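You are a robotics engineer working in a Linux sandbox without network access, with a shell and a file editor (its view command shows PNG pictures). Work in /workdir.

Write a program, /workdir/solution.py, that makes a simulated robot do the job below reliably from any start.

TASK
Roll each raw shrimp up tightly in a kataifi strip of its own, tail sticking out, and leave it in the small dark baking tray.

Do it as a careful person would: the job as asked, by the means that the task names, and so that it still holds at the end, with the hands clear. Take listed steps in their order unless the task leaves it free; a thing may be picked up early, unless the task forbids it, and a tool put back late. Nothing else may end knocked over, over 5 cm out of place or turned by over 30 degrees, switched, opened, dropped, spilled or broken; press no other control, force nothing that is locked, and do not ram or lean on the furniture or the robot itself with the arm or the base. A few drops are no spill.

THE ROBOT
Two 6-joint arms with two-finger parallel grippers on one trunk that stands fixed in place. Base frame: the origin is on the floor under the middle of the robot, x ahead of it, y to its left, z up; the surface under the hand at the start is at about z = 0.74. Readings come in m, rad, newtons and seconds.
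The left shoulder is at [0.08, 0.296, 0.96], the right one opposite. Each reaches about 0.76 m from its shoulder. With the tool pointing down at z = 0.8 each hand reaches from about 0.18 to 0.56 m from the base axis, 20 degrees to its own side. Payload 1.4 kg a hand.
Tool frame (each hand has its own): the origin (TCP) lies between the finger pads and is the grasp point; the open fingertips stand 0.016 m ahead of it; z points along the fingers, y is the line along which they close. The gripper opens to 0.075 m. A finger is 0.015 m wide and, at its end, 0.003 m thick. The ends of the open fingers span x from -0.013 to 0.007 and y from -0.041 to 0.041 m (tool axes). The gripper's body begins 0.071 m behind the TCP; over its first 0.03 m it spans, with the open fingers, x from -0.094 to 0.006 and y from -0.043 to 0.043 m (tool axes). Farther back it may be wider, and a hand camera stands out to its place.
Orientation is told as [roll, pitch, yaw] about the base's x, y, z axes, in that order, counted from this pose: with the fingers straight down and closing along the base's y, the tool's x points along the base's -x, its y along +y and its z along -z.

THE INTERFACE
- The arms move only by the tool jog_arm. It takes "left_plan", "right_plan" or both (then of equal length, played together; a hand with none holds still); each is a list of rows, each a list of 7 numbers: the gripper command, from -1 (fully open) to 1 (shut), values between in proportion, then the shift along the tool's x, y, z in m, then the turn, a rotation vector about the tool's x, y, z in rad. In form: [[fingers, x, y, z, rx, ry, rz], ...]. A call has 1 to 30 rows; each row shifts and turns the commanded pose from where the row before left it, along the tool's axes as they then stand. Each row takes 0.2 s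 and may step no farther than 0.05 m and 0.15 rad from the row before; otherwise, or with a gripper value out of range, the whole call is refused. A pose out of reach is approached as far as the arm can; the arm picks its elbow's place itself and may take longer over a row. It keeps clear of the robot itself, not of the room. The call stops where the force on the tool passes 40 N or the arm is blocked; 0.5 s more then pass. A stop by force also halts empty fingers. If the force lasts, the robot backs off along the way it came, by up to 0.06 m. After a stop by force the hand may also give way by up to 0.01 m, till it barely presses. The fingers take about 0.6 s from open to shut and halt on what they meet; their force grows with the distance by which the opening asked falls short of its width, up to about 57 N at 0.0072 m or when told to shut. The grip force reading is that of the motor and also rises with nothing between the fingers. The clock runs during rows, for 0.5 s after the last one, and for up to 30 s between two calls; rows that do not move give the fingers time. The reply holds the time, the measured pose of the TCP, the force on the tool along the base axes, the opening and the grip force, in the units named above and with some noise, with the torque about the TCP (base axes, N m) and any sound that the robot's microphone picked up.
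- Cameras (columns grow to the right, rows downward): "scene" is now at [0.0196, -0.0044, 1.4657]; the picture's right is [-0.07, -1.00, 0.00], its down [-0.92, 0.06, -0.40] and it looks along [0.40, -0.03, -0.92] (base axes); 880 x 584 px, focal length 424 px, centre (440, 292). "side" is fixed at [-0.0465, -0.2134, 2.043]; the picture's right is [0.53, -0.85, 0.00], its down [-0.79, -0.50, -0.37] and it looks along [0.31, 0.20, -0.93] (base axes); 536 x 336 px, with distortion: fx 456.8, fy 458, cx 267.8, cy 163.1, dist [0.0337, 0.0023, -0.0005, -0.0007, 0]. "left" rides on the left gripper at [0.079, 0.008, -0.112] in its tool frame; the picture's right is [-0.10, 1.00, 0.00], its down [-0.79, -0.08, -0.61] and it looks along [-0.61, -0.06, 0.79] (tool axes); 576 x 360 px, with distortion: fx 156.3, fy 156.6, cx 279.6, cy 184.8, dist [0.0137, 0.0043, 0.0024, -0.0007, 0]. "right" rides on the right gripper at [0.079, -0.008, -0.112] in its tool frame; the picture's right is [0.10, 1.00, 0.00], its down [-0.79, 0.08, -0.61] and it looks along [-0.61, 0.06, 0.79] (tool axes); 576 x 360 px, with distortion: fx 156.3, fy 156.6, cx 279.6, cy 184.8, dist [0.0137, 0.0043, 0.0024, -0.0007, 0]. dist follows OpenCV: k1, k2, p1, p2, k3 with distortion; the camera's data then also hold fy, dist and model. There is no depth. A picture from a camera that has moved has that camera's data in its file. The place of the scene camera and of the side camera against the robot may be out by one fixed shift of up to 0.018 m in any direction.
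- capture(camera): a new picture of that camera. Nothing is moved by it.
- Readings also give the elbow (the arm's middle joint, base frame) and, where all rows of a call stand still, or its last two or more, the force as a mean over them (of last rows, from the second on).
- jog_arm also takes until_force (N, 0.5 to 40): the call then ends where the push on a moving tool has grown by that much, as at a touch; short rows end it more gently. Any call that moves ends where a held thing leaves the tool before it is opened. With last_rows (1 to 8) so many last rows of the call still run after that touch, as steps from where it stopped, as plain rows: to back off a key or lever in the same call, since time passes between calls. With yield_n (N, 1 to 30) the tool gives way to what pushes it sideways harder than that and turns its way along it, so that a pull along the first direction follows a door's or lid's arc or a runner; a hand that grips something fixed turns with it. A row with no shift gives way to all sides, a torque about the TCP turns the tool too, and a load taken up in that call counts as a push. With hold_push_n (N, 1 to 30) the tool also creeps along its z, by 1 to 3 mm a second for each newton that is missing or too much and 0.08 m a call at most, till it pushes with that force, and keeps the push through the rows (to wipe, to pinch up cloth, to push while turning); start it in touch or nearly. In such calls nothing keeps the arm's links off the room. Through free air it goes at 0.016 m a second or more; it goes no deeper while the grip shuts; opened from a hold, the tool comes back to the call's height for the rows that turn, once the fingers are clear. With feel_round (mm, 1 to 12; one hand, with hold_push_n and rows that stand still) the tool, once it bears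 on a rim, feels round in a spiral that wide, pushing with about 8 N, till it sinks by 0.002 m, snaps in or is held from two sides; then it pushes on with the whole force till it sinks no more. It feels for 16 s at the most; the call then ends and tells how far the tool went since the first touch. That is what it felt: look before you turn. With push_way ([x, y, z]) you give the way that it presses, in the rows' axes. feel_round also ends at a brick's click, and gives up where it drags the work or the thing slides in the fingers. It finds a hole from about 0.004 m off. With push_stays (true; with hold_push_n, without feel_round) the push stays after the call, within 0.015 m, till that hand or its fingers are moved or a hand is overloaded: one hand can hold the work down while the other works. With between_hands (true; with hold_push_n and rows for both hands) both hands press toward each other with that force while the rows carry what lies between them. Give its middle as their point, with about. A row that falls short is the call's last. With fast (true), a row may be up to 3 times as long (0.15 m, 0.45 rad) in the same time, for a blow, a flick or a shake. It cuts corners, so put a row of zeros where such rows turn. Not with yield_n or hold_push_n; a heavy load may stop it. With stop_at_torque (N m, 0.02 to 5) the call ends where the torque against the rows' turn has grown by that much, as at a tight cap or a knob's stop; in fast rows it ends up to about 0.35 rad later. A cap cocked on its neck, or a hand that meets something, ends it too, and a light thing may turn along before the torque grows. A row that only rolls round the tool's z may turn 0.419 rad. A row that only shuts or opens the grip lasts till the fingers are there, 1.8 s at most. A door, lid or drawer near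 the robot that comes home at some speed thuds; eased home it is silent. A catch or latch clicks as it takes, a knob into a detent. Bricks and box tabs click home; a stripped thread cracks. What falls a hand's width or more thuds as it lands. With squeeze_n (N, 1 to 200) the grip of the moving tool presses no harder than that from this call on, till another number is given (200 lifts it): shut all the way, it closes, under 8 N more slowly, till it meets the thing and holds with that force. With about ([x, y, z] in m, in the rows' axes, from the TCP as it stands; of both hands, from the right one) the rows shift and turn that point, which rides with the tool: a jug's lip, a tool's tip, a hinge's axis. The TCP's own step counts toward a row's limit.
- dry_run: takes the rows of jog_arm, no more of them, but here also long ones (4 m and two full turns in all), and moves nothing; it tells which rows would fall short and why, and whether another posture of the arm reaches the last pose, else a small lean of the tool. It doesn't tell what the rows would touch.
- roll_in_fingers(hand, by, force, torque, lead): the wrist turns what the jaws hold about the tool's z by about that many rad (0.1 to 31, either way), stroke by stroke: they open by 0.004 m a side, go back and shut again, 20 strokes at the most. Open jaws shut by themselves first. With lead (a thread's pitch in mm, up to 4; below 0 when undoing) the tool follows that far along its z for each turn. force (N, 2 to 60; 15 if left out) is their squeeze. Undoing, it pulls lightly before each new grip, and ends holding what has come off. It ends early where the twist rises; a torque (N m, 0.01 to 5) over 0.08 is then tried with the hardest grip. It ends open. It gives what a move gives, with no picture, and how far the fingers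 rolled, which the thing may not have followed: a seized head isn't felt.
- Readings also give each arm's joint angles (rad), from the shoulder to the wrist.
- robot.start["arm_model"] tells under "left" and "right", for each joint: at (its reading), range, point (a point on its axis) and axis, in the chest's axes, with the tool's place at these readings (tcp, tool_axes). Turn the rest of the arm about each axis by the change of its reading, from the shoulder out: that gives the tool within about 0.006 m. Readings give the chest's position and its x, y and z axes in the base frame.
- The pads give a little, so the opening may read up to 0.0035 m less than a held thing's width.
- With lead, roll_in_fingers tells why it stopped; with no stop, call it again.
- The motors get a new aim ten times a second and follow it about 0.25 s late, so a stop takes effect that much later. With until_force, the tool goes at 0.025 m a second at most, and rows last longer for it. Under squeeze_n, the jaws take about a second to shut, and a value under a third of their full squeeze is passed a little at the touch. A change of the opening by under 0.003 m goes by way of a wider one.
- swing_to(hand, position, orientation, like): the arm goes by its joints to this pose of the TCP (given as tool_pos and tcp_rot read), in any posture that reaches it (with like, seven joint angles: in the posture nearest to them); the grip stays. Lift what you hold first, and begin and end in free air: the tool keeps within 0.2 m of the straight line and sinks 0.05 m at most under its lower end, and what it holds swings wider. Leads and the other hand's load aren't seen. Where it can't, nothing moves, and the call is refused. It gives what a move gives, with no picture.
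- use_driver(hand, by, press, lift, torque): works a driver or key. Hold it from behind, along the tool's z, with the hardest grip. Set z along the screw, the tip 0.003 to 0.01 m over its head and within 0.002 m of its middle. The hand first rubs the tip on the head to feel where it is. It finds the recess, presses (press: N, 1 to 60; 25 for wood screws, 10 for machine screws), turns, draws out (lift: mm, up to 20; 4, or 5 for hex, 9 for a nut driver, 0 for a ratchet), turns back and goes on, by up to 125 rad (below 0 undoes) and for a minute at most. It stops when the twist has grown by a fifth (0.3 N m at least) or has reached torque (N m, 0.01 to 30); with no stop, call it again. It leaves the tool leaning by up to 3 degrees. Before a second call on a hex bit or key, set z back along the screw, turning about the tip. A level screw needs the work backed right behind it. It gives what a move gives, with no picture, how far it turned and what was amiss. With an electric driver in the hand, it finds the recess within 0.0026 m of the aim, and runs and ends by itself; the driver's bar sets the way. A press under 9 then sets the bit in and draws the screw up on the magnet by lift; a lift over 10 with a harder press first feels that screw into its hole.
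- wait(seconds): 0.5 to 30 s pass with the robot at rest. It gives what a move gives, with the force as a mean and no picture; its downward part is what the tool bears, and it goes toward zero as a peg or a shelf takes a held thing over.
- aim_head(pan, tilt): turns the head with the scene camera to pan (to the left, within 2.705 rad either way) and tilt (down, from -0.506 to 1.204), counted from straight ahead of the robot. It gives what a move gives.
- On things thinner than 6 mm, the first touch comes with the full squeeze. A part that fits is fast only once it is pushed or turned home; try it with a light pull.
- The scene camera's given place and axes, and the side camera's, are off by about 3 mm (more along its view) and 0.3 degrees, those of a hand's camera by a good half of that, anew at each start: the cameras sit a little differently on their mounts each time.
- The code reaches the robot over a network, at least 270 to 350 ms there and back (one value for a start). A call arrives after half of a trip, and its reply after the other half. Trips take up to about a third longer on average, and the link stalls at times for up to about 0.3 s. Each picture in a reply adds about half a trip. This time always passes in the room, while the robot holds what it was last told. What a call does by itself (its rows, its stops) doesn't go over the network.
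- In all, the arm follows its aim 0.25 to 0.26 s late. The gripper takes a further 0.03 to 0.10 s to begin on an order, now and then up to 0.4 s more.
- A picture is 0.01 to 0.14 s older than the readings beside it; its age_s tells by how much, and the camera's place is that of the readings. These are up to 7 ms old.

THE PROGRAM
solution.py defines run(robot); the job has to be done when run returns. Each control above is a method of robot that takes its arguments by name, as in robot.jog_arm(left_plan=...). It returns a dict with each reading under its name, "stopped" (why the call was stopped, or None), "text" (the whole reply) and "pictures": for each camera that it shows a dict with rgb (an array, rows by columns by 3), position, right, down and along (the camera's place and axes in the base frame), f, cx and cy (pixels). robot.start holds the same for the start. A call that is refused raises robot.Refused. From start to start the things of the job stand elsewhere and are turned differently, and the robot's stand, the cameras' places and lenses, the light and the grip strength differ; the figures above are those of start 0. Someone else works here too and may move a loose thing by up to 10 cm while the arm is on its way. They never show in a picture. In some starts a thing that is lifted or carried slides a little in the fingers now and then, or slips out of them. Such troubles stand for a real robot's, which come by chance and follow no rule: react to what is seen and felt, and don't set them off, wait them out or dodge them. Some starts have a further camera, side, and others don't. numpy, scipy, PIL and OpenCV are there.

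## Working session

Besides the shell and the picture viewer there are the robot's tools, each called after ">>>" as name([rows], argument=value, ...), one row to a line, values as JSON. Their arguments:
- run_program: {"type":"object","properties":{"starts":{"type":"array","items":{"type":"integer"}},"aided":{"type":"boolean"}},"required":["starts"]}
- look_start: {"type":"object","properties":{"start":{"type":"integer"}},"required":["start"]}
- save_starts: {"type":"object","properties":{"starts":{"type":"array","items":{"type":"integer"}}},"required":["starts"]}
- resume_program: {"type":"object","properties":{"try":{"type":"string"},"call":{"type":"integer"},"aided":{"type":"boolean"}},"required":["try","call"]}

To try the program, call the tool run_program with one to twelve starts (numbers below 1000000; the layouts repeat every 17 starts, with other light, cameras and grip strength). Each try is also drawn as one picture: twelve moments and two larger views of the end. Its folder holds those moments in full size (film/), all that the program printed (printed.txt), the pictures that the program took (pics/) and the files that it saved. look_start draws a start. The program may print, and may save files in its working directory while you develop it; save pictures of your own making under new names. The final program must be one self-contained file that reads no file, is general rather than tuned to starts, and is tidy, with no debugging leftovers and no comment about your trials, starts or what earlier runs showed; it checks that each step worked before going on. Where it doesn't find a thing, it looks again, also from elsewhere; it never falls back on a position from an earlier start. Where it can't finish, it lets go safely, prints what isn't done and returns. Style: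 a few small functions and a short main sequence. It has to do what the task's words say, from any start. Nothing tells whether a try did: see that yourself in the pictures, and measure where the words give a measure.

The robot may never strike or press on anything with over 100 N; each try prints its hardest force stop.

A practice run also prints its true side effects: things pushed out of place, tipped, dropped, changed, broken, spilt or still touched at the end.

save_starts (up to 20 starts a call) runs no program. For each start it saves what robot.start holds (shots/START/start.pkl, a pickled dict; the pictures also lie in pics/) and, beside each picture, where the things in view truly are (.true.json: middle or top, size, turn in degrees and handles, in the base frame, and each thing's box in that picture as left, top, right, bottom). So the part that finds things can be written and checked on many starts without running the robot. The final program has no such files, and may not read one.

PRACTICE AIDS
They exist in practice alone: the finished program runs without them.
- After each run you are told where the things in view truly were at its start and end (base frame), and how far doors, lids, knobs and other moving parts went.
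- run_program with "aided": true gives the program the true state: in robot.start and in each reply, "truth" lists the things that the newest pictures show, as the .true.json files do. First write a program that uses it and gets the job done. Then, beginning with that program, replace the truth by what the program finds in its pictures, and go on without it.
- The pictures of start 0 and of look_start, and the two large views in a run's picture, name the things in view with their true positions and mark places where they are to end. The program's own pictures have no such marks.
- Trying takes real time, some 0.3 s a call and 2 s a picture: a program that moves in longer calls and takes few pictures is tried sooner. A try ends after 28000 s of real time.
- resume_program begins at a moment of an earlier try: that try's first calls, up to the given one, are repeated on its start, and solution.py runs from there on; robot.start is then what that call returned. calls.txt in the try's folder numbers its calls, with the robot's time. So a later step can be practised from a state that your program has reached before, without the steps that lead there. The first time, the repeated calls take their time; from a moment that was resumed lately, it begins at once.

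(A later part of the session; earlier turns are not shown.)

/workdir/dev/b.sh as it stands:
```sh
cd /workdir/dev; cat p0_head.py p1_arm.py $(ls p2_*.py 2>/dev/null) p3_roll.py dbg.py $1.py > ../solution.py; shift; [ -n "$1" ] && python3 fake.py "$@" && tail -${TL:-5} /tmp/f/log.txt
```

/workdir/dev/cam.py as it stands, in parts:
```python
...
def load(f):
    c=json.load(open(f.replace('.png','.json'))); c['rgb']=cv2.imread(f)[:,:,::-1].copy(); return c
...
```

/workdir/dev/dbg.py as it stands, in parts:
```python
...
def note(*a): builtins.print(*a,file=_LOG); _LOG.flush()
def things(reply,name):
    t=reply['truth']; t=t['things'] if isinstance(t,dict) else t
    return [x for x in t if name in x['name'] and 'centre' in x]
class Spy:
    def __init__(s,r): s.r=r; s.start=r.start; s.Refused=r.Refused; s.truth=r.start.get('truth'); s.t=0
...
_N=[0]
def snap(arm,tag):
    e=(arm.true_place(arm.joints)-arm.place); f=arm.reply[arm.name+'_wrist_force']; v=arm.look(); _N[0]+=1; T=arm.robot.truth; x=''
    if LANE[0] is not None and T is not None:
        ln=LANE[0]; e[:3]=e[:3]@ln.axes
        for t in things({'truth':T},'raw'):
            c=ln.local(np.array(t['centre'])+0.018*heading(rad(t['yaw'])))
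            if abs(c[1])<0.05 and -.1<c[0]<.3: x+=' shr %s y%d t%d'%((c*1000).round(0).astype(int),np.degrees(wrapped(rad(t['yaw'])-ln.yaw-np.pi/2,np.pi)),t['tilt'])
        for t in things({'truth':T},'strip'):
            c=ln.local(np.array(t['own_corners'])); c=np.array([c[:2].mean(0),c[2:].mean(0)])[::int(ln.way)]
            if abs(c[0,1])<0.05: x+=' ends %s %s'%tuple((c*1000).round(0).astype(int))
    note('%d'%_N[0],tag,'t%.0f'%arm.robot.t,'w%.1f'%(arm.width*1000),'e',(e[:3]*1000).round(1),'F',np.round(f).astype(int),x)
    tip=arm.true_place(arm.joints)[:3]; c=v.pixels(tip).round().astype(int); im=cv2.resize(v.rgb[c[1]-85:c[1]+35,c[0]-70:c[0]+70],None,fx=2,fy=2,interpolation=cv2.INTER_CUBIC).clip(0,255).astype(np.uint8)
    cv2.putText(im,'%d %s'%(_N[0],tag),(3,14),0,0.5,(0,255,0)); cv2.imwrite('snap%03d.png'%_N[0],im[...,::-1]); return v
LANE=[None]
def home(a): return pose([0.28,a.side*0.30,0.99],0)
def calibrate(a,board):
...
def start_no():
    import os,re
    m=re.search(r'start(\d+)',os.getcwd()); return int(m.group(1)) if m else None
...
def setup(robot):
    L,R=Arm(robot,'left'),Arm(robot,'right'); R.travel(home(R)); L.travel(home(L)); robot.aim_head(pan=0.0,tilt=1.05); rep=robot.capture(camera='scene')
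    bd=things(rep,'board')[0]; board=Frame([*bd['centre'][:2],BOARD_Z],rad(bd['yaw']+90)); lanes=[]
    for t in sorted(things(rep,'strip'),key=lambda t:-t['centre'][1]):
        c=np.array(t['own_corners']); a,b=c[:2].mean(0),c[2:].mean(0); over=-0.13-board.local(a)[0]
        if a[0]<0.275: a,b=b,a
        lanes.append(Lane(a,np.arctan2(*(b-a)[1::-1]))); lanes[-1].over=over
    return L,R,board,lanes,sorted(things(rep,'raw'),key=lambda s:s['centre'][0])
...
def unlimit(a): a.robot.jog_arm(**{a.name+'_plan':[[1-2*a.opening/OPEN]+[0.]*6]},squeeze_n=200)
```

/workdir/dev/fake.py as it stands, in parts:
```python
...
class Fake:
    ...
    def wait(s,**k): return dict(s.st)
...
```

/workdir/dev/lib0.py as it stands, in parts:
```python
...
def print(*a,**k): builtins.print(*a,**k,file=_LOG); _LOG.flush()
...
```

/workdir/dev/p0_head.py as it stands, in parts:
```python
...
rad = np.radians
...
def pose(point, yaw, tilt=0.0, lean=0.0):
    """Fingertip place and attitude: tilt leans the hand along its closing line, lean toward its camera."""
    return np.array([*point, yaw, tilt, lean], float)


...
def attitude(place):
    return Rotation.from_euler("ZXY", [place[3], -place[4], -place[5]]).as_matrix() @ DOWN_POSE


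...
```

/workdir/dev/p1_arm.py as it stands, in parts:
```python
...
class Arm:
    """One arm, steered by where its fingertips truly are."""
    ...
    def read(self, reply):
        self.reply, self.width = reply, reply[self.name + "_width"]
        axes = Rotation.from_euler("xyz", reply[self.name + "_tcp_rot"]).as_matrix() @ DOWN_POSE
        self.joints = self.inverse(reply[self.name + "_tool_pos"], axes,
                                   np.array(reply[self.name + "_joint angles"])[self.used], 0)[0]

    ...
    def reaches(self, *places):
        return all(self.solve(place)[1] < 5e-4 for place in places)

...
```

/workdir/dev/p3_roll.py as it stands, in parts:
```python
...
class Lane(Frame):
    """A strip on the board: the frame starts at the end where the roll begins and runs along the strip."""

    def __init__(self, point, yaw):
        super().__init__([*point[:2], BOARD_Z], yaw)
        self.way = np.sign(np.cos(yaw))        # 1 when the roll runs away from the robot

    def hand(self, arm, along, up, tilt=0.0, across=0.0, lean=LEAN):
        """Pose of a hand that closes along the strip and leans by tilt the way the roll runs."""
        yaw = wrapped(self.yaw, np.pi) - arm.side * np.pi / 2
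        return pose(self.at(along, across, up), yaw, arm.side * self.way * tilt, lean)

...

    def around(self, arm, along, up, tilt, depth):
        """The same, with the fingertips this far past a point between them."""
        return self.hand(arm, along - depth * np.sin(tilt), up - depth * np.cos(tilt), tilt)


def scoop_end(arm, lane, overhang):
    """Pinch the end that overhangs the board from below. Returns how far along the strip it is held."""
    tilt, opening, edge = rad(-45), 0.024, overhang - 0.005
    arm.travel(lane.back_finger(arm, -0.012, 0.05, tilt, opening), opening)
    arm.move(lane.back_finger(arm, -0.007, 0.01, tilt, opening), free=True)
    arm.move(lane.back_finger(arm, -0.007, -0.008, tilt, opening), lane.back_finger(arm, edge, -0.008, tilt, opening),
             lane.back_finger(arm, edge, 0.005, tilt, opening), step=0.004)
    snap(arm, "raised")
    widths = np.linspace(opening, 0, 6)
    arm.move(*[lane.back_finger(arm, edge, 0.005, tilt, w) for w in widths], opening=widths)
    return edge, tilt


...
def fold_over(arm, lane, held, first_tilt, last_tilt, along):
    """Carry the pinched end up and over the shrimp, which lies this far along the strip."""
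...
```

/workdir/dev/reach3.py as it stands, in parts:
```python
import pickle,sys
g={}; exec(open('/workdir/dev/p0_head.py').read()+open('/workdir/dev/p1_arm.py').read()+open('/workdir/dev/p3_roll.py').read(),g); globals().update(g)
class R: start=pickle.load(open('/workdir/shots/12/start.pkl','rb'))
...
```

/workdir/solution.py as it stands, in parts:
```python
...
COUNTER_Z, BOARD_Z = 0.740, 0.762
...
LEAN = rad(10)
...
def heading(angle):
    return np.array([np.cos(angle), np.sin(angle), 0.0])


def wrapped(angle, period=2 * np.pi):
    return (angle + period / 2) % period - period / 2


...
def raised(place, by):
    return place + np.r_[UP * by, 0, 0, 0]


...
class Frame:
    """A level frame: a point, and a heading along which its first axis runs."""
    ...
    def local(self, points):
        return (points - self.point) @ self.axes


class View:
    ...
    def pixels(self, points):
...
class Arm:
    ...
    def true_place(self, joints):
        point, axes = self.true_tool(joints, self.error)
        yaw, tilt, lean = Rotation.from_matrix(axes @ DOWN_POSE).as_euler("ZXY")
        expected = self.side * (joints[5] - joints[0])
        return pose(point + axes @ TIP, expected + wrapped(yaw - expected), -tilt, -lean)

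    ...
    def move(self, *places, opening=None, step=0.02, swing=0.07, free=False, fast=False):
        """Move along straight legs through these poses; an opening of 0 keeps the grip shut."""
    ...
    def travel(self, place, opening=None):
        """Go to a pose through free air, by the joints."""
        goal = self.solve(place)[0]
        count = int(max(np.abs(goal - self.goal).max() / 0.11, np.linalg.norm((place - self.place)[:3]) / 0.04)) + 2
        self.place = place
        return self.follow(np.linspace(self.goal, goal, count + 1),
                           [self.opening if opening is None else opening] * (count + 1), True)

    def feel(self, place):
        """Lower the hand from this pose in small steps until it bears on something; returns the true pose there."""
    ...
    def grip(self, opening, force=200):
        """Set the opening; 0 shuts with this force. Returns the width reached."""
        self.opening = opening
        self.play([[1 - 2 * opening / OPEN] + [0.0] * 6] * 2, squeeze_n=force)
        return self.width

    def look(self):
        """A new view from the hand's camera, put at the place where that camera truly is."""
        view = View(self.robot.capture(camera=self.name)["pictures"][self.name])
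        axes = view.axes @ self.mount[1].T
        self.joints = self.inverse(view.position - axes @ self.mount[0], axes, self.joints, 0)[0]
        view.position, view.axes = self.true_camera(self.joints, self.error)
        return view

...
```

```bash
cd /workdir; cat dev/e20.py | tail -22; python3 - <<'E'
import cv2,numpy as np
a=cv2.imread('runs/028_start12/pics/038_left.png'); b=cv2.imread('runs/028_start12/pics/073_left.png')
cv2.imwrite('v/a.png',np.hstack([cv2.resize(x[90:230,200:370],None,fx=4,fy=4,interpolation=cv2.INTER_CUBIC) for x in(a,b)]))
E
```

```text
    snug(a,lane); tilt=rad(-15); caught=False
    for k in range(9):
        s=shrimp_at(robot,lane); left=remaining(a); r=0.013+0.0022*max(0,0.16-left)/0.09
        final=left<(0.035 if not double else 0.05); dbl=double or k==0
        g,run,p=stroke_path(r,tilt,dbl,rad(-108),rad(8 if dbl else 20))
        d=np.r_[0,np.cumsum(np.linalg.norm(np.diff(p,axis=0),axis=1))]; steps=[[],[0.007,0.011,0.016],[0.008,0.016,0.024]][flick]
        u=np.r_[np.linspace(0,d[-1]-sum(steps),int((d[-1]-sum(steps))/0.004)+1),d[-1]-sum(steps)+np.cumsum(steps)]
        p=np.c_[np.interp(u,d,p[:,0]),np.interp(u,d,p[:,1])]; path=[lane.hand(a,s+x,z,tilt) for x,z in p]
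        tipat=lane.local(a.place[:3])[0]
        if not caught or tipat>s+p[0,0]+0.008:
            a.move(raised(a.place,0.045-lane.local(a.place[:3])[2]),step=0.01); robot.wait(seconds=1); s=shrimp_at(robot,lane); path=[lane.hand(a,s+x,z,tilt) for x,z in p]; note('  anew')
            a.move(lane.hand(a,s+p[0,0]-0.008,0.045,tilt),opening=g,free=True); a.move(lane.hand(a,s+p[0,0]-0.006,p[0,1]+0.002,tilt),free=True,step=0.008)
        elif s+p[0,0]-tipat>0.004: a.move(lane.hand(a,s+p[0,0]-0.001,p[0,1],tilt),opening=g,step=0.004)
        e=s+run[-1]; x,z=s+p[-1,0],p[-1,1]; r+=0.001; ws=[g]*len(path); ahead=[0.0,0.008,0.014][flick]
        if final or not double:
            W=0.056; up=(W-g)/2*np.sin(-tilt); land=e-loss-r+W/2*np.cos(tilt)-(0.006 if dbl else 0)
            hop=[lane.hand(a,x+ahead+(W-g)/2,z+0.010+up,tilt),lane.hand(a,land,z+0.008+up,tilt),lane.hand(a,land,0.008+W/2*0.26,tilt)]; ws+=[W]*3
        else:
            land=e-loss-r-0.003-g/2; hop=[lane.hand(a,x+ahead,z+0.010,tilt),lane.hand(a,land,z+0.008,tilt),lane.hand(a,land,0.008+g/2*0.26,tilt)]; ws+=[g]*3
        a.move(*path,*hop,opening=ws,step=0.2,fast=True); c=brief(a,'')[1:].split(); robot.wait(seconds=1.5); note(k,'from %.0f to %.0f'%(s*1000,e*1000),'|',' '.join(c[1:4]),'|',brief(a,'')); quiet_snap(a,'catch%d'%k); caught=True
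        if final or abs(shrimp_at(robot,lane)-e)>0.08: break
    s=shrimp_at(robot,lane); a.move(lane.around(a,s+0.002,r,tilt,0.003),opening=2*r+0.012,step=0.003); a.grip(0,4); note(brief(a,'pinched')); quiet_snap(a,'pinched')
```

View /workdir/v/a.png

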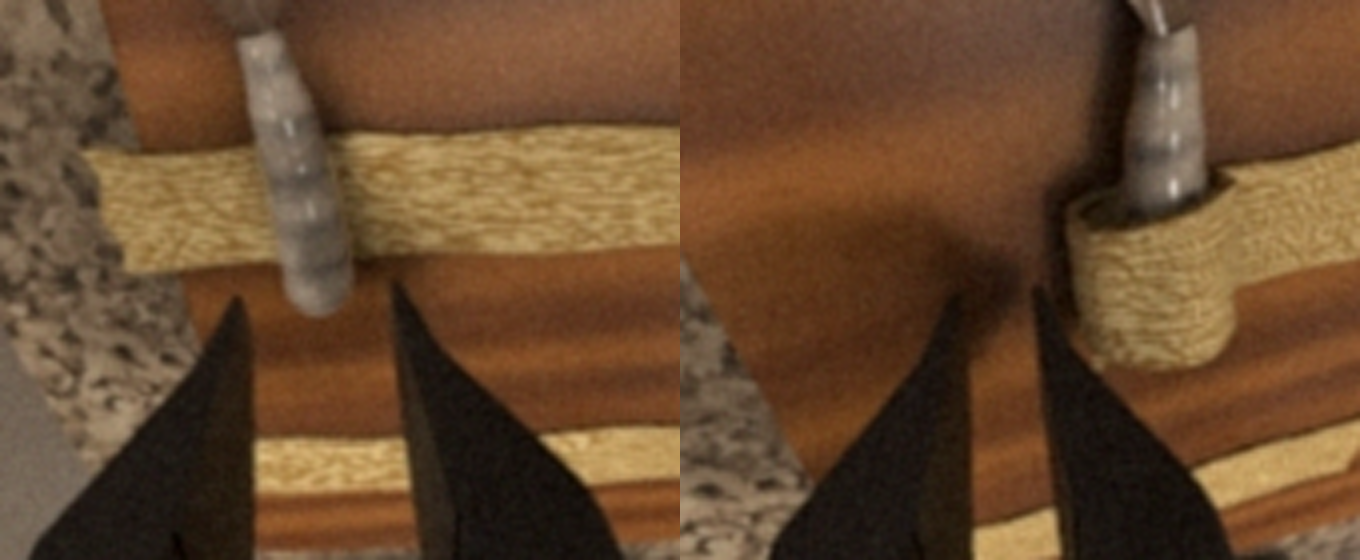

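View /workdir/runs/028_start12/film.png

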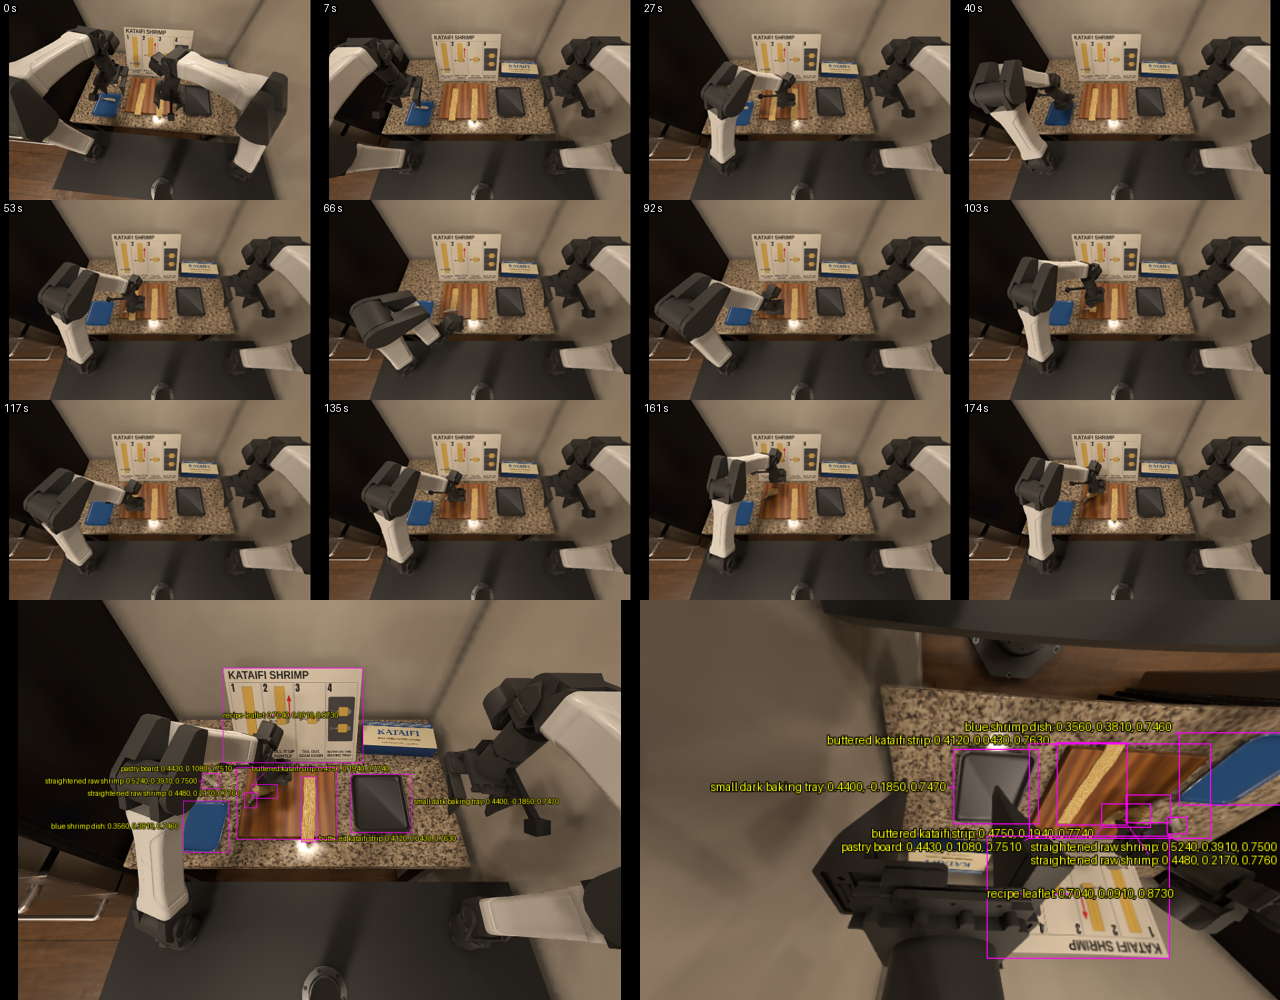

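```bash
cd /workdir; python3 - <<'E'
import cv2,numpy as np
a=cv2.imread('runs/028_start12/pics/005_scene.png')
b=cv2.imread('runs/029_start8/pics/'+sorted(f for f in __import__('os').listdir('runs/029_start8/pics') if 'right.png' in f)[5])
cv2.imwrite('v/a.png',np.hstack([cv2.resize(a[110:390,330:640],None,fx=2.5,fy=2.5,interpolation=cv2.INTER_CUBIC),cv2.resize(a[270:370,490:610],(700,700),interpolation=cv2.INTER_CUBIC)]))
E
cat > /tmp/r4.py <<'E'
import pickle,sys
exec(open('/workdir/dev/p0_head.py').read()+open('/workdir/dev/p1_arm.py').read())
class R: start=pickle.load(open('/workdir/shots/0/start.pkl','rb'))
a=Arm(R,'right')
import glob,json
print(sorted({tuple(t['top'][:2])+(t['yaw'],) for f in glob.glob('/workdir/shots/*/pics/*.true.json') for t in json.load(open(f))['things'] if 'top' in t}))
for lean in (5,15,25):
  print('lean',lean)
  for x in (0.28,0.34,0.40,0.46,0.52):
    s=''
    for y in (-0.12,-0.22,-0.32,-0.45):
      ok=[t for t in range(-70,71,5) if a.reaches(pose([x,y,0.757],0,rad(t),rad(lean)))]
      s+='  %s'%((min(ok),max(ok)),) if ok else '  none'
    print(x,s)
print(np.degrees(a.limits).round())
print(attitude(pose([0,0,0],0,0.5,0)))
E
python3 /tmp/r4.py
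```

```text
[(0.34, -0.285, -90.0), (0.34, -0.235, -90.0), (0.39, -0.335, -90.0), (0.39, -0.285, -90.0), (0.39, -0.235, -90.0), (0.39, -0.185, -90.0), (0.44, -0.335, -90.0), (0.44, -0.185, -90.0), (0.49, -0.385, -90.0), (0.49, -0.285, -90.0)]
lean 5
0.28   (-70, 50)  (-70, 65)  (-70, 70)  (-55, 70)
0.34   (-70, 45)  (-70, 60)  (-70, 70)  (-50, 70)
0.4   (-70, 40)  (-70, 55)  (-65, 70)  (-45, 70)
0.46   (-70, 30)  (-70, 50)  (-60, 70)  (-35, 70)
0.52   (-70, 10)  (-70, 35)  (-50, 60)  (-15, 70)
lean 15
0.28   (-70, 55)  (-70, 70)  (-70, 70)  (-60, 70)
0.34   (-70, 50)  (-70, 70)  (-70, 70)  (-60, 70)
0.4   (-70, 50)  (-70, 65)  (-70, 70)  (-55, 70)
0.46   (-70, 45)  (-70, 65)  (-70, 70)  (-50, 70)
0.52   (-70, 30)  (-70, 55)  (-70, 70)  (-35, 70)
lean 25
0.28   (-55, 60)  (-70, 70)  (-70, 70)  (-65, 65)
0.34   (-65, 60)  (-70, 70)  (-70, 70)  (-65, 70)
0.4   (-70, 60)  (-70, 70)  (-70, 70)  (-65, 70)
0.46   (-70, 55)  (-70, 70)  (-70, 70)  (-60, 70)
0.52   (-70, 45)  (-70, 70)  (-70, 70)  (-55, 70)
[[-148.  173.]
 [ -88.  118.]
 [   2.  175.]
 [ -88.   88.]
 [   2.  178.]
 [-118.  118.]]
[[-1.          0.          0.        ]
 [ 0.          0.87758256 -0.47942554]
 [ 0.         -0.47942554 -0.87758256]]
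```

View /workdir/v/a.png

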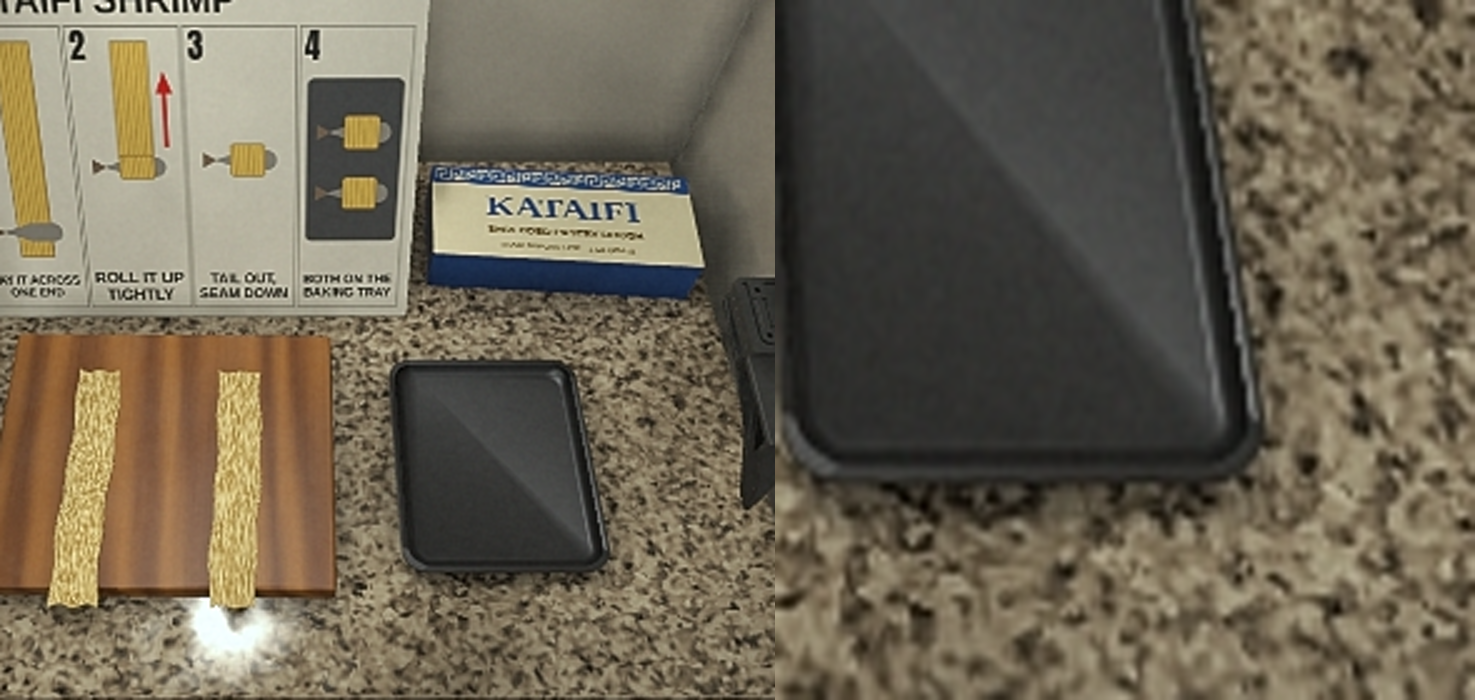

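```bash
cd /workdir; python3 - <<'E'
import re
p='dev/p3_roll.py'; s=open(p).read()
s=s.replace('''    def __init__(self, point, yaw):
        super().__init__([*point[:2], BOARD_Z], yaw)
        self.way = np.sign(np.cos(yaw))        # 1 when the roll runs away from the robot
''','''    def __init__(self, point, yaw, floor=BOARD_Z, way=None):
        super().__init__([*point[:2], floor], yaw)
        self.way = way or np.sign(np.cos(yaw))        # 1 when the roll runs away from the robot
''').replace("yaw = wrapped(self.yaw, np.pi) - arm.side * np.pi / 2","yaw = wrapped(self.yaw - arm.side * self.way * np.pi / 2)")
s=s.replace('''    def around(self, arm, along, up, tilt, depth):''','''    def around(self, arm, along, up, tilt, depth, across=0.0, lean=LEAN):''').replace("up - depth * np.cos(tilt), tilt)","up - depth * np.cos(tilt), tilt, across, lean)")
s=s.replace('''def scoop_end(arm, lane, overhang):''','''def scoop_end(arm, lane, overhang, tilt=rad(-45)):''').replace("tilt, opening, edge = rad(-45), 0.024, overhang - 0.005","opening, edge = max(0.024, 0.013 / np.sin(-tilt)), overhang - 0.005")
open(p,'w').write(s)
E
cat >> dev/dbg.py <<'E'
def roll_now(a,ln):
    T={'truth':a.robot.truth}; tip=a.true_place(a.joints)[:3]
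    t=min(things(T,'raw'),key=lambda t:np.linalg.norm(t['centre']-tip)); k=min(things(T,'strip'),key=lambda s:np.linalg.norm(np.mean(s['own_corners'][:2] if ln.way>0 else s['own_corners'][2:],0)-t['centre']))
    k=ln.local(np.array(k['own_corners'])); k=np.array([k[:2].mean(0),k[2:].mean(0)])[::int(ln.way)]
    return ln.local(np.array(t['centre'])+0.021*heading(rad(t['yaw']))),wrapped(rad(t['yaw'])-ln.yaw),t['tilt'],k
def brief(a,tag=''):
    ln=LANE[0]; P=a.true_place(a.joints); f=a.reply.get(a.name+'_wrist_force',[0,0,0])[2]; tip=ln.local(P[:3])*1000
    try: c,y,t,k=roll_now(a,ln)
    except Exception: return tag+' ?'
    c=c*1000; k=k*1000; d=k[0]-c
    return '%s w%.0f tip%.0f,%.0f F%.0f s%.0f,%.0f,%.0f y%d t%d a%.0f r%.0f o%.0f L%.0f,%.0f,%.0f'%(tag,a.width*1000,tip[0],tip[2],f,*c,np.degrees(wrapped(y-np.pi/2,np.pi)),t,np.degrees(np.arctan2(-d[0],-d[2]))%360,np.hypot(d[0],d[2]),d[1],k[1,0]-c[0],k[1,1]-c[1],k[1,2])
def shrimp_at(robot,lane):
    c=[lane.local(np.array(t['centre'])+0.021*heading(rad(t['yaw']))) for t in things({'truth':robot.truth},'raw')]
    return min(c,key=lambda c:np.hypot(c[1],0.3*(c[0]-0.06)))[0]
def adjust(a,lane,along):
    for k in range(3):
        c,y,t,_=roll_now(a,lane); y=wrapped(y-np.pi/2,np.pi)
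        if abs(c[0]-along)<0.003 and abs(c[1])<0.003 and abs(y)<rad(4): break
        here=Lane(lane.at(*c),lane.yaw+y,way=lane.way); q=here.hand(a,0,0.007); a.move(raised(q,0.03),opening=0.045,free=True); a.move(q,step=0.008); a.grip(0,4); a.move(raised(q,0.005)); q=lane.hand(a,along,0.007); a.move(raised(q,0.005),q,step=0.004); a.grip(0.034); a.move(raised(q,0.04),step=0.01)
    note(brief(a,'adjusted %d'%k))
def fetch_true(L,s,lane,along):
    c=np.array(s['centre'])+0.021*heading(rad(s['yaw'])); c[2]=s['foot_top_z'][0]+0.004
    cand=sorted([(abs(t)*1.5+abs(l-10),f,t,l) for f in(0,180) for t in range(-40,41,10) for l in range(-20,50,10)])
    for _,f,t,l in cand:
        p=pose(c,wrapped(rad(s['yaw']+f)),rad(t),rad(l)); p[2]+=0.018*abs(np.sin(p[4]))*0.5
        if L.reaches(p,raised(p,0.06)): break
    L.travel(raised(p,0.06),0.06); L.move(raised(p,0.025),free=True); L.move(p,step=0.01); L.grip(0,4); L.move(raised(p,0.07))
    q=lane.hand(L,along,p[2]-s['foot_top_z'][0]+0.002,0,lean=p[5]); L.travel(raised(q,0.04)); L.move(raised(q,0.012),free=True); L.move(q,step=0.004); L.grip(0.034); L.move(raised(q,0.04),step=0.01); note(brief(L,'laid'))
E
cat > dev/roll1.py <<'E'
def snug(a,lane):
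    w=0.025; s=shrimp_at(a.robot,lane); t0,t1=rad(-20),rad(10); h=w/2+0.0005
    gap=0.016; sd=np.r_[lane.axes@[np.cos(t0),0,-np.sin(t0)],0,0,0]*(gap/2-0.004)
    p0=lane.around(a,s,h,t0,-0.001); a.move(lane.around(a,s,h,t0,-0.028)+sd,opening=w+gap,free=True,swing=0.1); a.move(p0+sd,step=0.007); a.move(p0,opening=w+0.008,step=0.001)
    w=a.grip(0,4); ds=0.3*w/2*(t1-t0)
    a.move(*[lane.around(a,s+u*ds,h+0.002*min(1,3*np.sin(np.pi*u)),t0+u*(t1-t0),-0.001) for u in np.linspace(0,1,10)[1:]]); s+=ds
    w=max(0.025,a.width); note(brief(a,'snug')); a.grip(w+0.007); a.move(lane.around(a,s,h,t1,-0.03),step=0.006,opening=w+0.014); unlimit(a)
def stroke_path(r,tilt,gamma,b0,b1):
    g=2*r*np.sin(gamma); loc=[]
    for x,lo,hi in ((g/2+0.003,b0,tilt),(g/2,tilt,tilt+gamma),(-g/2,tilt-gamma,tilt),(-g/2-0.003,tilt,b1)):
        for b in np.linspace(lo,hi,20): loc.append([x*np.cos(tilt)-r*np.sin(b),-x*np.sin(tilt)-r*np.cos(b)])
    loc=np.array(loc); run=np.r_[0,np.cumsum(np.linalg.norm(np.diff(loc,axis=0),axis=1))]
    return g,run,np.c_[run-loc[:,0],r-loc[:,1]+0.05*run]
def stroke(a,lane,r):
    tilt=rad(-15); s=shrimp_at(a.robot,lane); g,run,p=stroke_path(r,tilt,rad(40),rad(-108),rad(8))
    d=np.r_[0,np.cumsum(np.linalg.norm(np.diff(p,axis=0),axis=1))]; u=np.linspace(0,1,25); p=np.c_[np.interp(u*d[-1],d,p[:,0]),np.interp(u*d[-1],d,p[:,1])]; path=[lane.hand(a,s+x,z,tilt) for x,z in p]
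    a.move(lane.hand(a,s+p[0,0]-0.008,0.042,tilt),opening=g,free=True); a.move(lane.hand(a,s+p[0,0]-0.006,p[0,1]+0.002,tilt),free=True,step=0.008)
    a.move(*path,step=0.05); a.move(raised(a.place,0.02),step=0.004); a.robot.wait(seconds=2); note(brief(a,'rest'))
def pic(a,lane,tag,at=None):
    v=a.look(); _N[0]+=1; c=v.pixels(a.true_place(a.joints)[:3] if at is None else at).round().astype(int); im=cv2.resize(v.rgb[c[1]-60:c[1]+60,c[0]-70:c[0]+70],(280,240),interpolation=cv2.INTER_CUBIC).clip(0,255).astype(np.uint8)
    cv2.putText(im,'%d %s'%(_N[0],tag),(3,14),0,0.5,(0,255,0)); cv2.imwrite('snap%03d.png'%_N[0],im[...,::-1])
def end_view(a,lane,tag):
    c,y,t,k=roll_now(a,lane); a.move(raised(a.place,0.02))
    for lean in (45,40,35,30,25,20):
        q=lane.hand(a,c[0],0.04,0,across=c[1]-a.side*lane.way*0.012,lean=rad(lean))
        if a.reaches(q): break
    a.move(q,opening=0.07,free=True); pic(a,lane,tag,lane.at(*c)); note(brief(a,tag))
def tray_lane(a,way,shift):
    t=[x for x in a.robot.start['truth'] if 'top' in x] if not isinstance(a.robot.start['truth'],dict) else [x for x in a.robot.start['truth']['things'] if 'top' in x]
    tray=Frame(t[0]['top'],rad(t[0]['yaw']+90)); return Lane(tray.at(shift,way*0.078),tray.yaw-way*np.pi/2,0.744,way)
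def to_wall(a,lane,wall,r,t1):
    c,y,t,k=roll_now(a,lane); here=Lane(lane.at(*c),lane.yaw+wrapped(y-np.pi/2,np.pi),way=lane.way); d=0.003
    a.move(here.around(a,0,r,rad(-10),-0.025),opening=0.046,free=True); a.move(here.around(a,0,r,rad(-10),d),step=0.007); a.grip(0,4); note(brief(a,'pinched'))
    a.move(here.around(a,0.02,0.05,rad(-10),d),here.around(a,0.0,0.12,0,d)); LANE[0]=wall
    a.travel(wall.around(a,0.13,0.14,0,d)); a.move(wall.around(a,0.12,0.10,0,d),wall.around(a,0.06,0.035,t1,d),wall.around(a,r+0.01,r+0.014,t1,d),free=True)
    c=roll_now(a,wall)[0]; e=c-[r+0.01,0,r+0.014]; note(brief(a,'over tray'),(e*1000).round()); a.error[6:8]+=(wall.axes@e)[:2]; a.place=a.true_place(a.goal)
    a.move(wall.around(a,r+0.004,r+0.001,t1,d),wall.around(a,r,r+0.001,t1,d),step=0.004); note(brief(a,'at wall')); a.grip(a.width+0.006); a.move(wall.around(a,r,r,t1,-0.025),step=0.006); note(brief(a,'left')); pic(a,wall,'set')
def cycle(a,wall,r,t0,t1,across,lift,show):
    lean=rad(15); w=0.030; d=0.005
    def at(t,depth,side=0.0,fw=0.0,up=0.0): return wall.around(a,r+fw+side*np.cos(t),r+up-side*np.sin(t),t,depth,across,lean)
    a.move(at(t0,-0.016,0.003),opening=w,free=True,swing=0.14); a.move(at(t0,d,0.003),step=0.006); x=brief(a,'  in'); a.move(at(t0,d),opening=0.024); a.grip(0,4); g=a.width
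    if show: note(x); pic(a,wall,'grip')
    us=np.linspace(0,1,13)[1:]; a.move(*[at(t0+u*(t1-t0),d,0,0.004*min(1,4*np.sin(np.pi*u)),lift*min(1,3*np.sin(np.pi*u))) for u in us],swing=0.2); x=brief(a,' turned')
    if show: pic(a,wall,'turned')
    a.move(at(t1,d,-0.002),at(t1,d,-0.002),opening=g+0.009); a.move(at(t1,-0.016,-0.002),step=0.006); note(x,'|',brief(a,'')[16:])
E
cat > dev/e22.py <<'E'
exec(open('/workdir/dev/roll1.py').read())
def main(robot):
    n=start_no() or 12; i=[12,15,7,6,29,32,24,23].index(n); sc=rad([-45,-35,-30,-25,-25,-45,-35,-30][i]); t0=rad([-10,-20,-30,-20][i%4]); lift=[0.003,0.0][i//4]
    L,R,board,lanes,shr=setup(robot); lane=min(lanes,key=lambda l:abs(l.point[1])); c=np.array(min(things({'truth':robot.truth},'strip'),key=lambda t:abs(t['centre'][1]))['own_corners']); p,q=c[:2].mean(0),c[2:].mean(0)
    over=lane.over; LANE[0]=lane=Lane(p,np.arctan2(*(q-p)[1::-1])); calibrate(L,board); fetch_true(L,shr[0],lane,0.066); adjust(L,lane,0.066); L.travel(home(L))
    a=R; calibrate(a,board); wall=tray_lane(a,1,-0.01); q=wall.hand(a,0.05,0.008); a.travel(raised(q,0.05),0.002); a.move(raised(q,0.02),free=True); z=a.feel(q)[2]-0.744-0.0075*np.sin(LEAN); wall.point[2]+=z; note('tray z',round(z*1000,1),'scoop',np.degrees(sc),'t0',np.degrees(t0),'lift',lift); a.move(raised(q,0.08))
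    held,tilt=scoop_end(a,lane,over,sc); fold_over(a,lane,held,tilt,rad(-10),shrimp_at(robot,lane)); note(brief(a,'folded')); snug(a,lane); stroke(a,lane,0.013); pic(a,lane,'rest')
    r=0.014; to_wall(a,lane,wall,r,rad(10)); head=np.sign(roll_now(a,wall)[1])
    for k in range(8):
        left=roll_now(a,wall); left=left[3][1,0]-left[0][0]
        if left<0.012: break
        r=0.014+0.0025*(1-min(left,0.115)/0.115); t1=rad(48); cycle(a,wall,r,max(t0,t1-(left-0.006)/r),t1,-head*0.031,lift,k in(0,4))
    end_view(a,wall,'end')
E
sed -i 's/^cd .*; cat \(.*\) \$1.py > ..\/solution.py;/cd \/workdir\/dev; cat \1 $1.py | python3 inc.py > ..\/solution.py;/' dev/b.sh
cat > dev/inc.py <<'E'
import sys,re
print(re.sub(r"exec\(open\('(.*?)'\)\.read\(\)\)",lambda m:open(m.group(1)).read(),sys.stdin.read()),end='')
E
cat dev/b.sh; TL=25 sh dev/b.sh e22 12 | cut -c1-200
```

```text
cd /workdir/dev; cat p0_head.py p1_arm.py $(ls p2_*.py 2>/dev/null) p3_roll.py dbg.py $1.py | python3 inc.py > ../solution.py; shift; [ -n "$1" ] && python3 fake.py "$@" && tail -${TL:-5} /tmp/f/log.txt
12 time 473.4000000000001
cal left [48, 5, 28, 4] [-0.2 -0.2 -0.3 -2.   5.1  0.1] [21.7  1.9 21.7] touch -21.0 F -0
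laid w34 tip66,49 F-0 s88,313,-7 y-5 t0 a94 r89 o-185 L142,-183,1
adjusted 2 w34 tip66,50 F-0 s88,313,-7 y-5 t0 a94 r89 o-185 L142,-183,1
cal right [38, 1, 50, 7] [-0.1 -0.  -0.3 -3.7 14.   1.7] [17.3  5.8 18.2] touch -21.3 F 1
tray z -22.1 scoop -45.0 t0 -10.0 lift 0.003
1 raised t241 w24.0 e [-1.4 -0.3 -0.4] F [-1  0  1]  ends [ 0  0 -1] [230   0   1]
folded w12 tip128,32 F1 s88,313,-7 y-5 t0 a94 r89 o-185 L142,-183,1
snug w20 tip86,14 F1 s88,313,-7 y-5 t0 a94 r89 o-185 L142,-183,1
rest w17 tip149,53 F1 s88,313,-7 y-5 t0 a94 r89 o-185 L142,-183,1
pinched w20 tip-84,-181 F1 s88,313,-7 y-5 t0 a94 r89 o-185 L142,-183,1
over tray w20 tip22,25 F1 s-464,-42,33 y83 t0 a268 r184 o-90 L184,141,41 [-488.  -42.    5.]
at wall w20 tip-106,-78 F1 s-464,-42,33 y83 t0 a268 r184 o-90 L184,141,41
left w26 tip-96,-68 F1 s-464,-42,33 y83 t0 a268 r184 o-90 L184,141,41
  in w30 tip19,9 F1 s-464,-42,33 y83 t0 a268 r184 o-90 L184,141,41
 turned w20 tip-188,-142 F1 s-464,-42,33 y83 t0 a268 r184 o-90 L184,141,41 | 4 F1 s-464,-42,33 y83 t0 a268 r184 o-90 L184,141,41
 turned w20 tip-189,-143 F1 s-464,-42,33 y83 t0 a268 r184 o-90 L184,141,41 | 4 F1 s-464,-42,33 y83 t0 a268 r184 o-90 L184,141,41
 turned w20 tip-189,-143 F1 s-464,-42,33 y83 t0 a268 r184 o-90 L184,141,41 | 4 F1 s-464,-42,33 y83 t0 a268 r184 o-90 L184,141,41
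 turned w20 tip-189,-143 F1 s-464,-42,33 y83 t0 a268 r184 o-90 L184,141,41 | 4 F1 s-464,-42,33 y83 t0 a268 r184 o-90 L184,141,41
  in w30 tip19,8 F1 s-464,-42,33 y83 t0 a268 r184 o-90 L184,141,41
 turned w20 tip-189,-143 F1 s-464,-42,33 y83 t0 a268 r184 o-90 L184,141,41 | 4 F1 s-464,-42,33 y83 t0 a268 r184 o-90 L184,141,41
 turned w20 tip-189,-143 F1 s-464,-42,33 y83 t0 a268 r184 o-90 L184,141,41 | 4 F1 s-464,-42,33 y83 t0 a268 r184 o-90 L184,141,41
 turned w20 tip-189,-143 F1 s-464,-42,33 y83 t0 a268 r184 o-90 L184,141,41 | 4 F1 s-464,-42,33 y83 t0 a268 r184 o-90 L184,141,41
 turned w20 tip-189,-143 F1 s-464,-42,33 y83 t0 a268 r184 o-90 L184,141,41 | 4 F1 s-464,-42,33 y83 t0 a268 r184 o-90 L184,141,41
end w70 tip-464,39 F1 s-464,-42,33 y83 t0 a268 r184 o-90 L184,141,41
```

```bash
cd /workdir; python3 - <<'E'
p='dev/roll1.py'; s=open(p).read()
a=s.index("    t=[x for x in a.robot.start"); b=s.index("    tray=Frame")
s=s[:a]+"    T=a.robot.truth; t=[x for x in (T['things'] if isinstance(T,dict) else T) if 'top' in x]\n"+s[b:]
open(p,'w').write(s)
p='dev/e22.py'; s=open(p).read()
s=s.replace("wall=tray_lane(a,1,-0.01); ","").replace("lane=min(lanes,","wall=tray_lane(R,1,-0.01); lane=min(lanes,")
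open(p,'w').write(s)
E
TL=2 sh dev/b.sh e22 12 | cut -c1-200
```

```text
12 time 473.4000000000001
 turned w20 tip-189,-143 F1 s-464,-42,33 y83 t0 a268 r184 o-90 L184,141,41 | 4 F1 s-464,-42,33 y83 t0 a268 r184 o-90 L184,141,41
end w70 tip-464,39 F1 s-464,-42,33 y83 t0 a268 r184 o-90 L184,141,41
```

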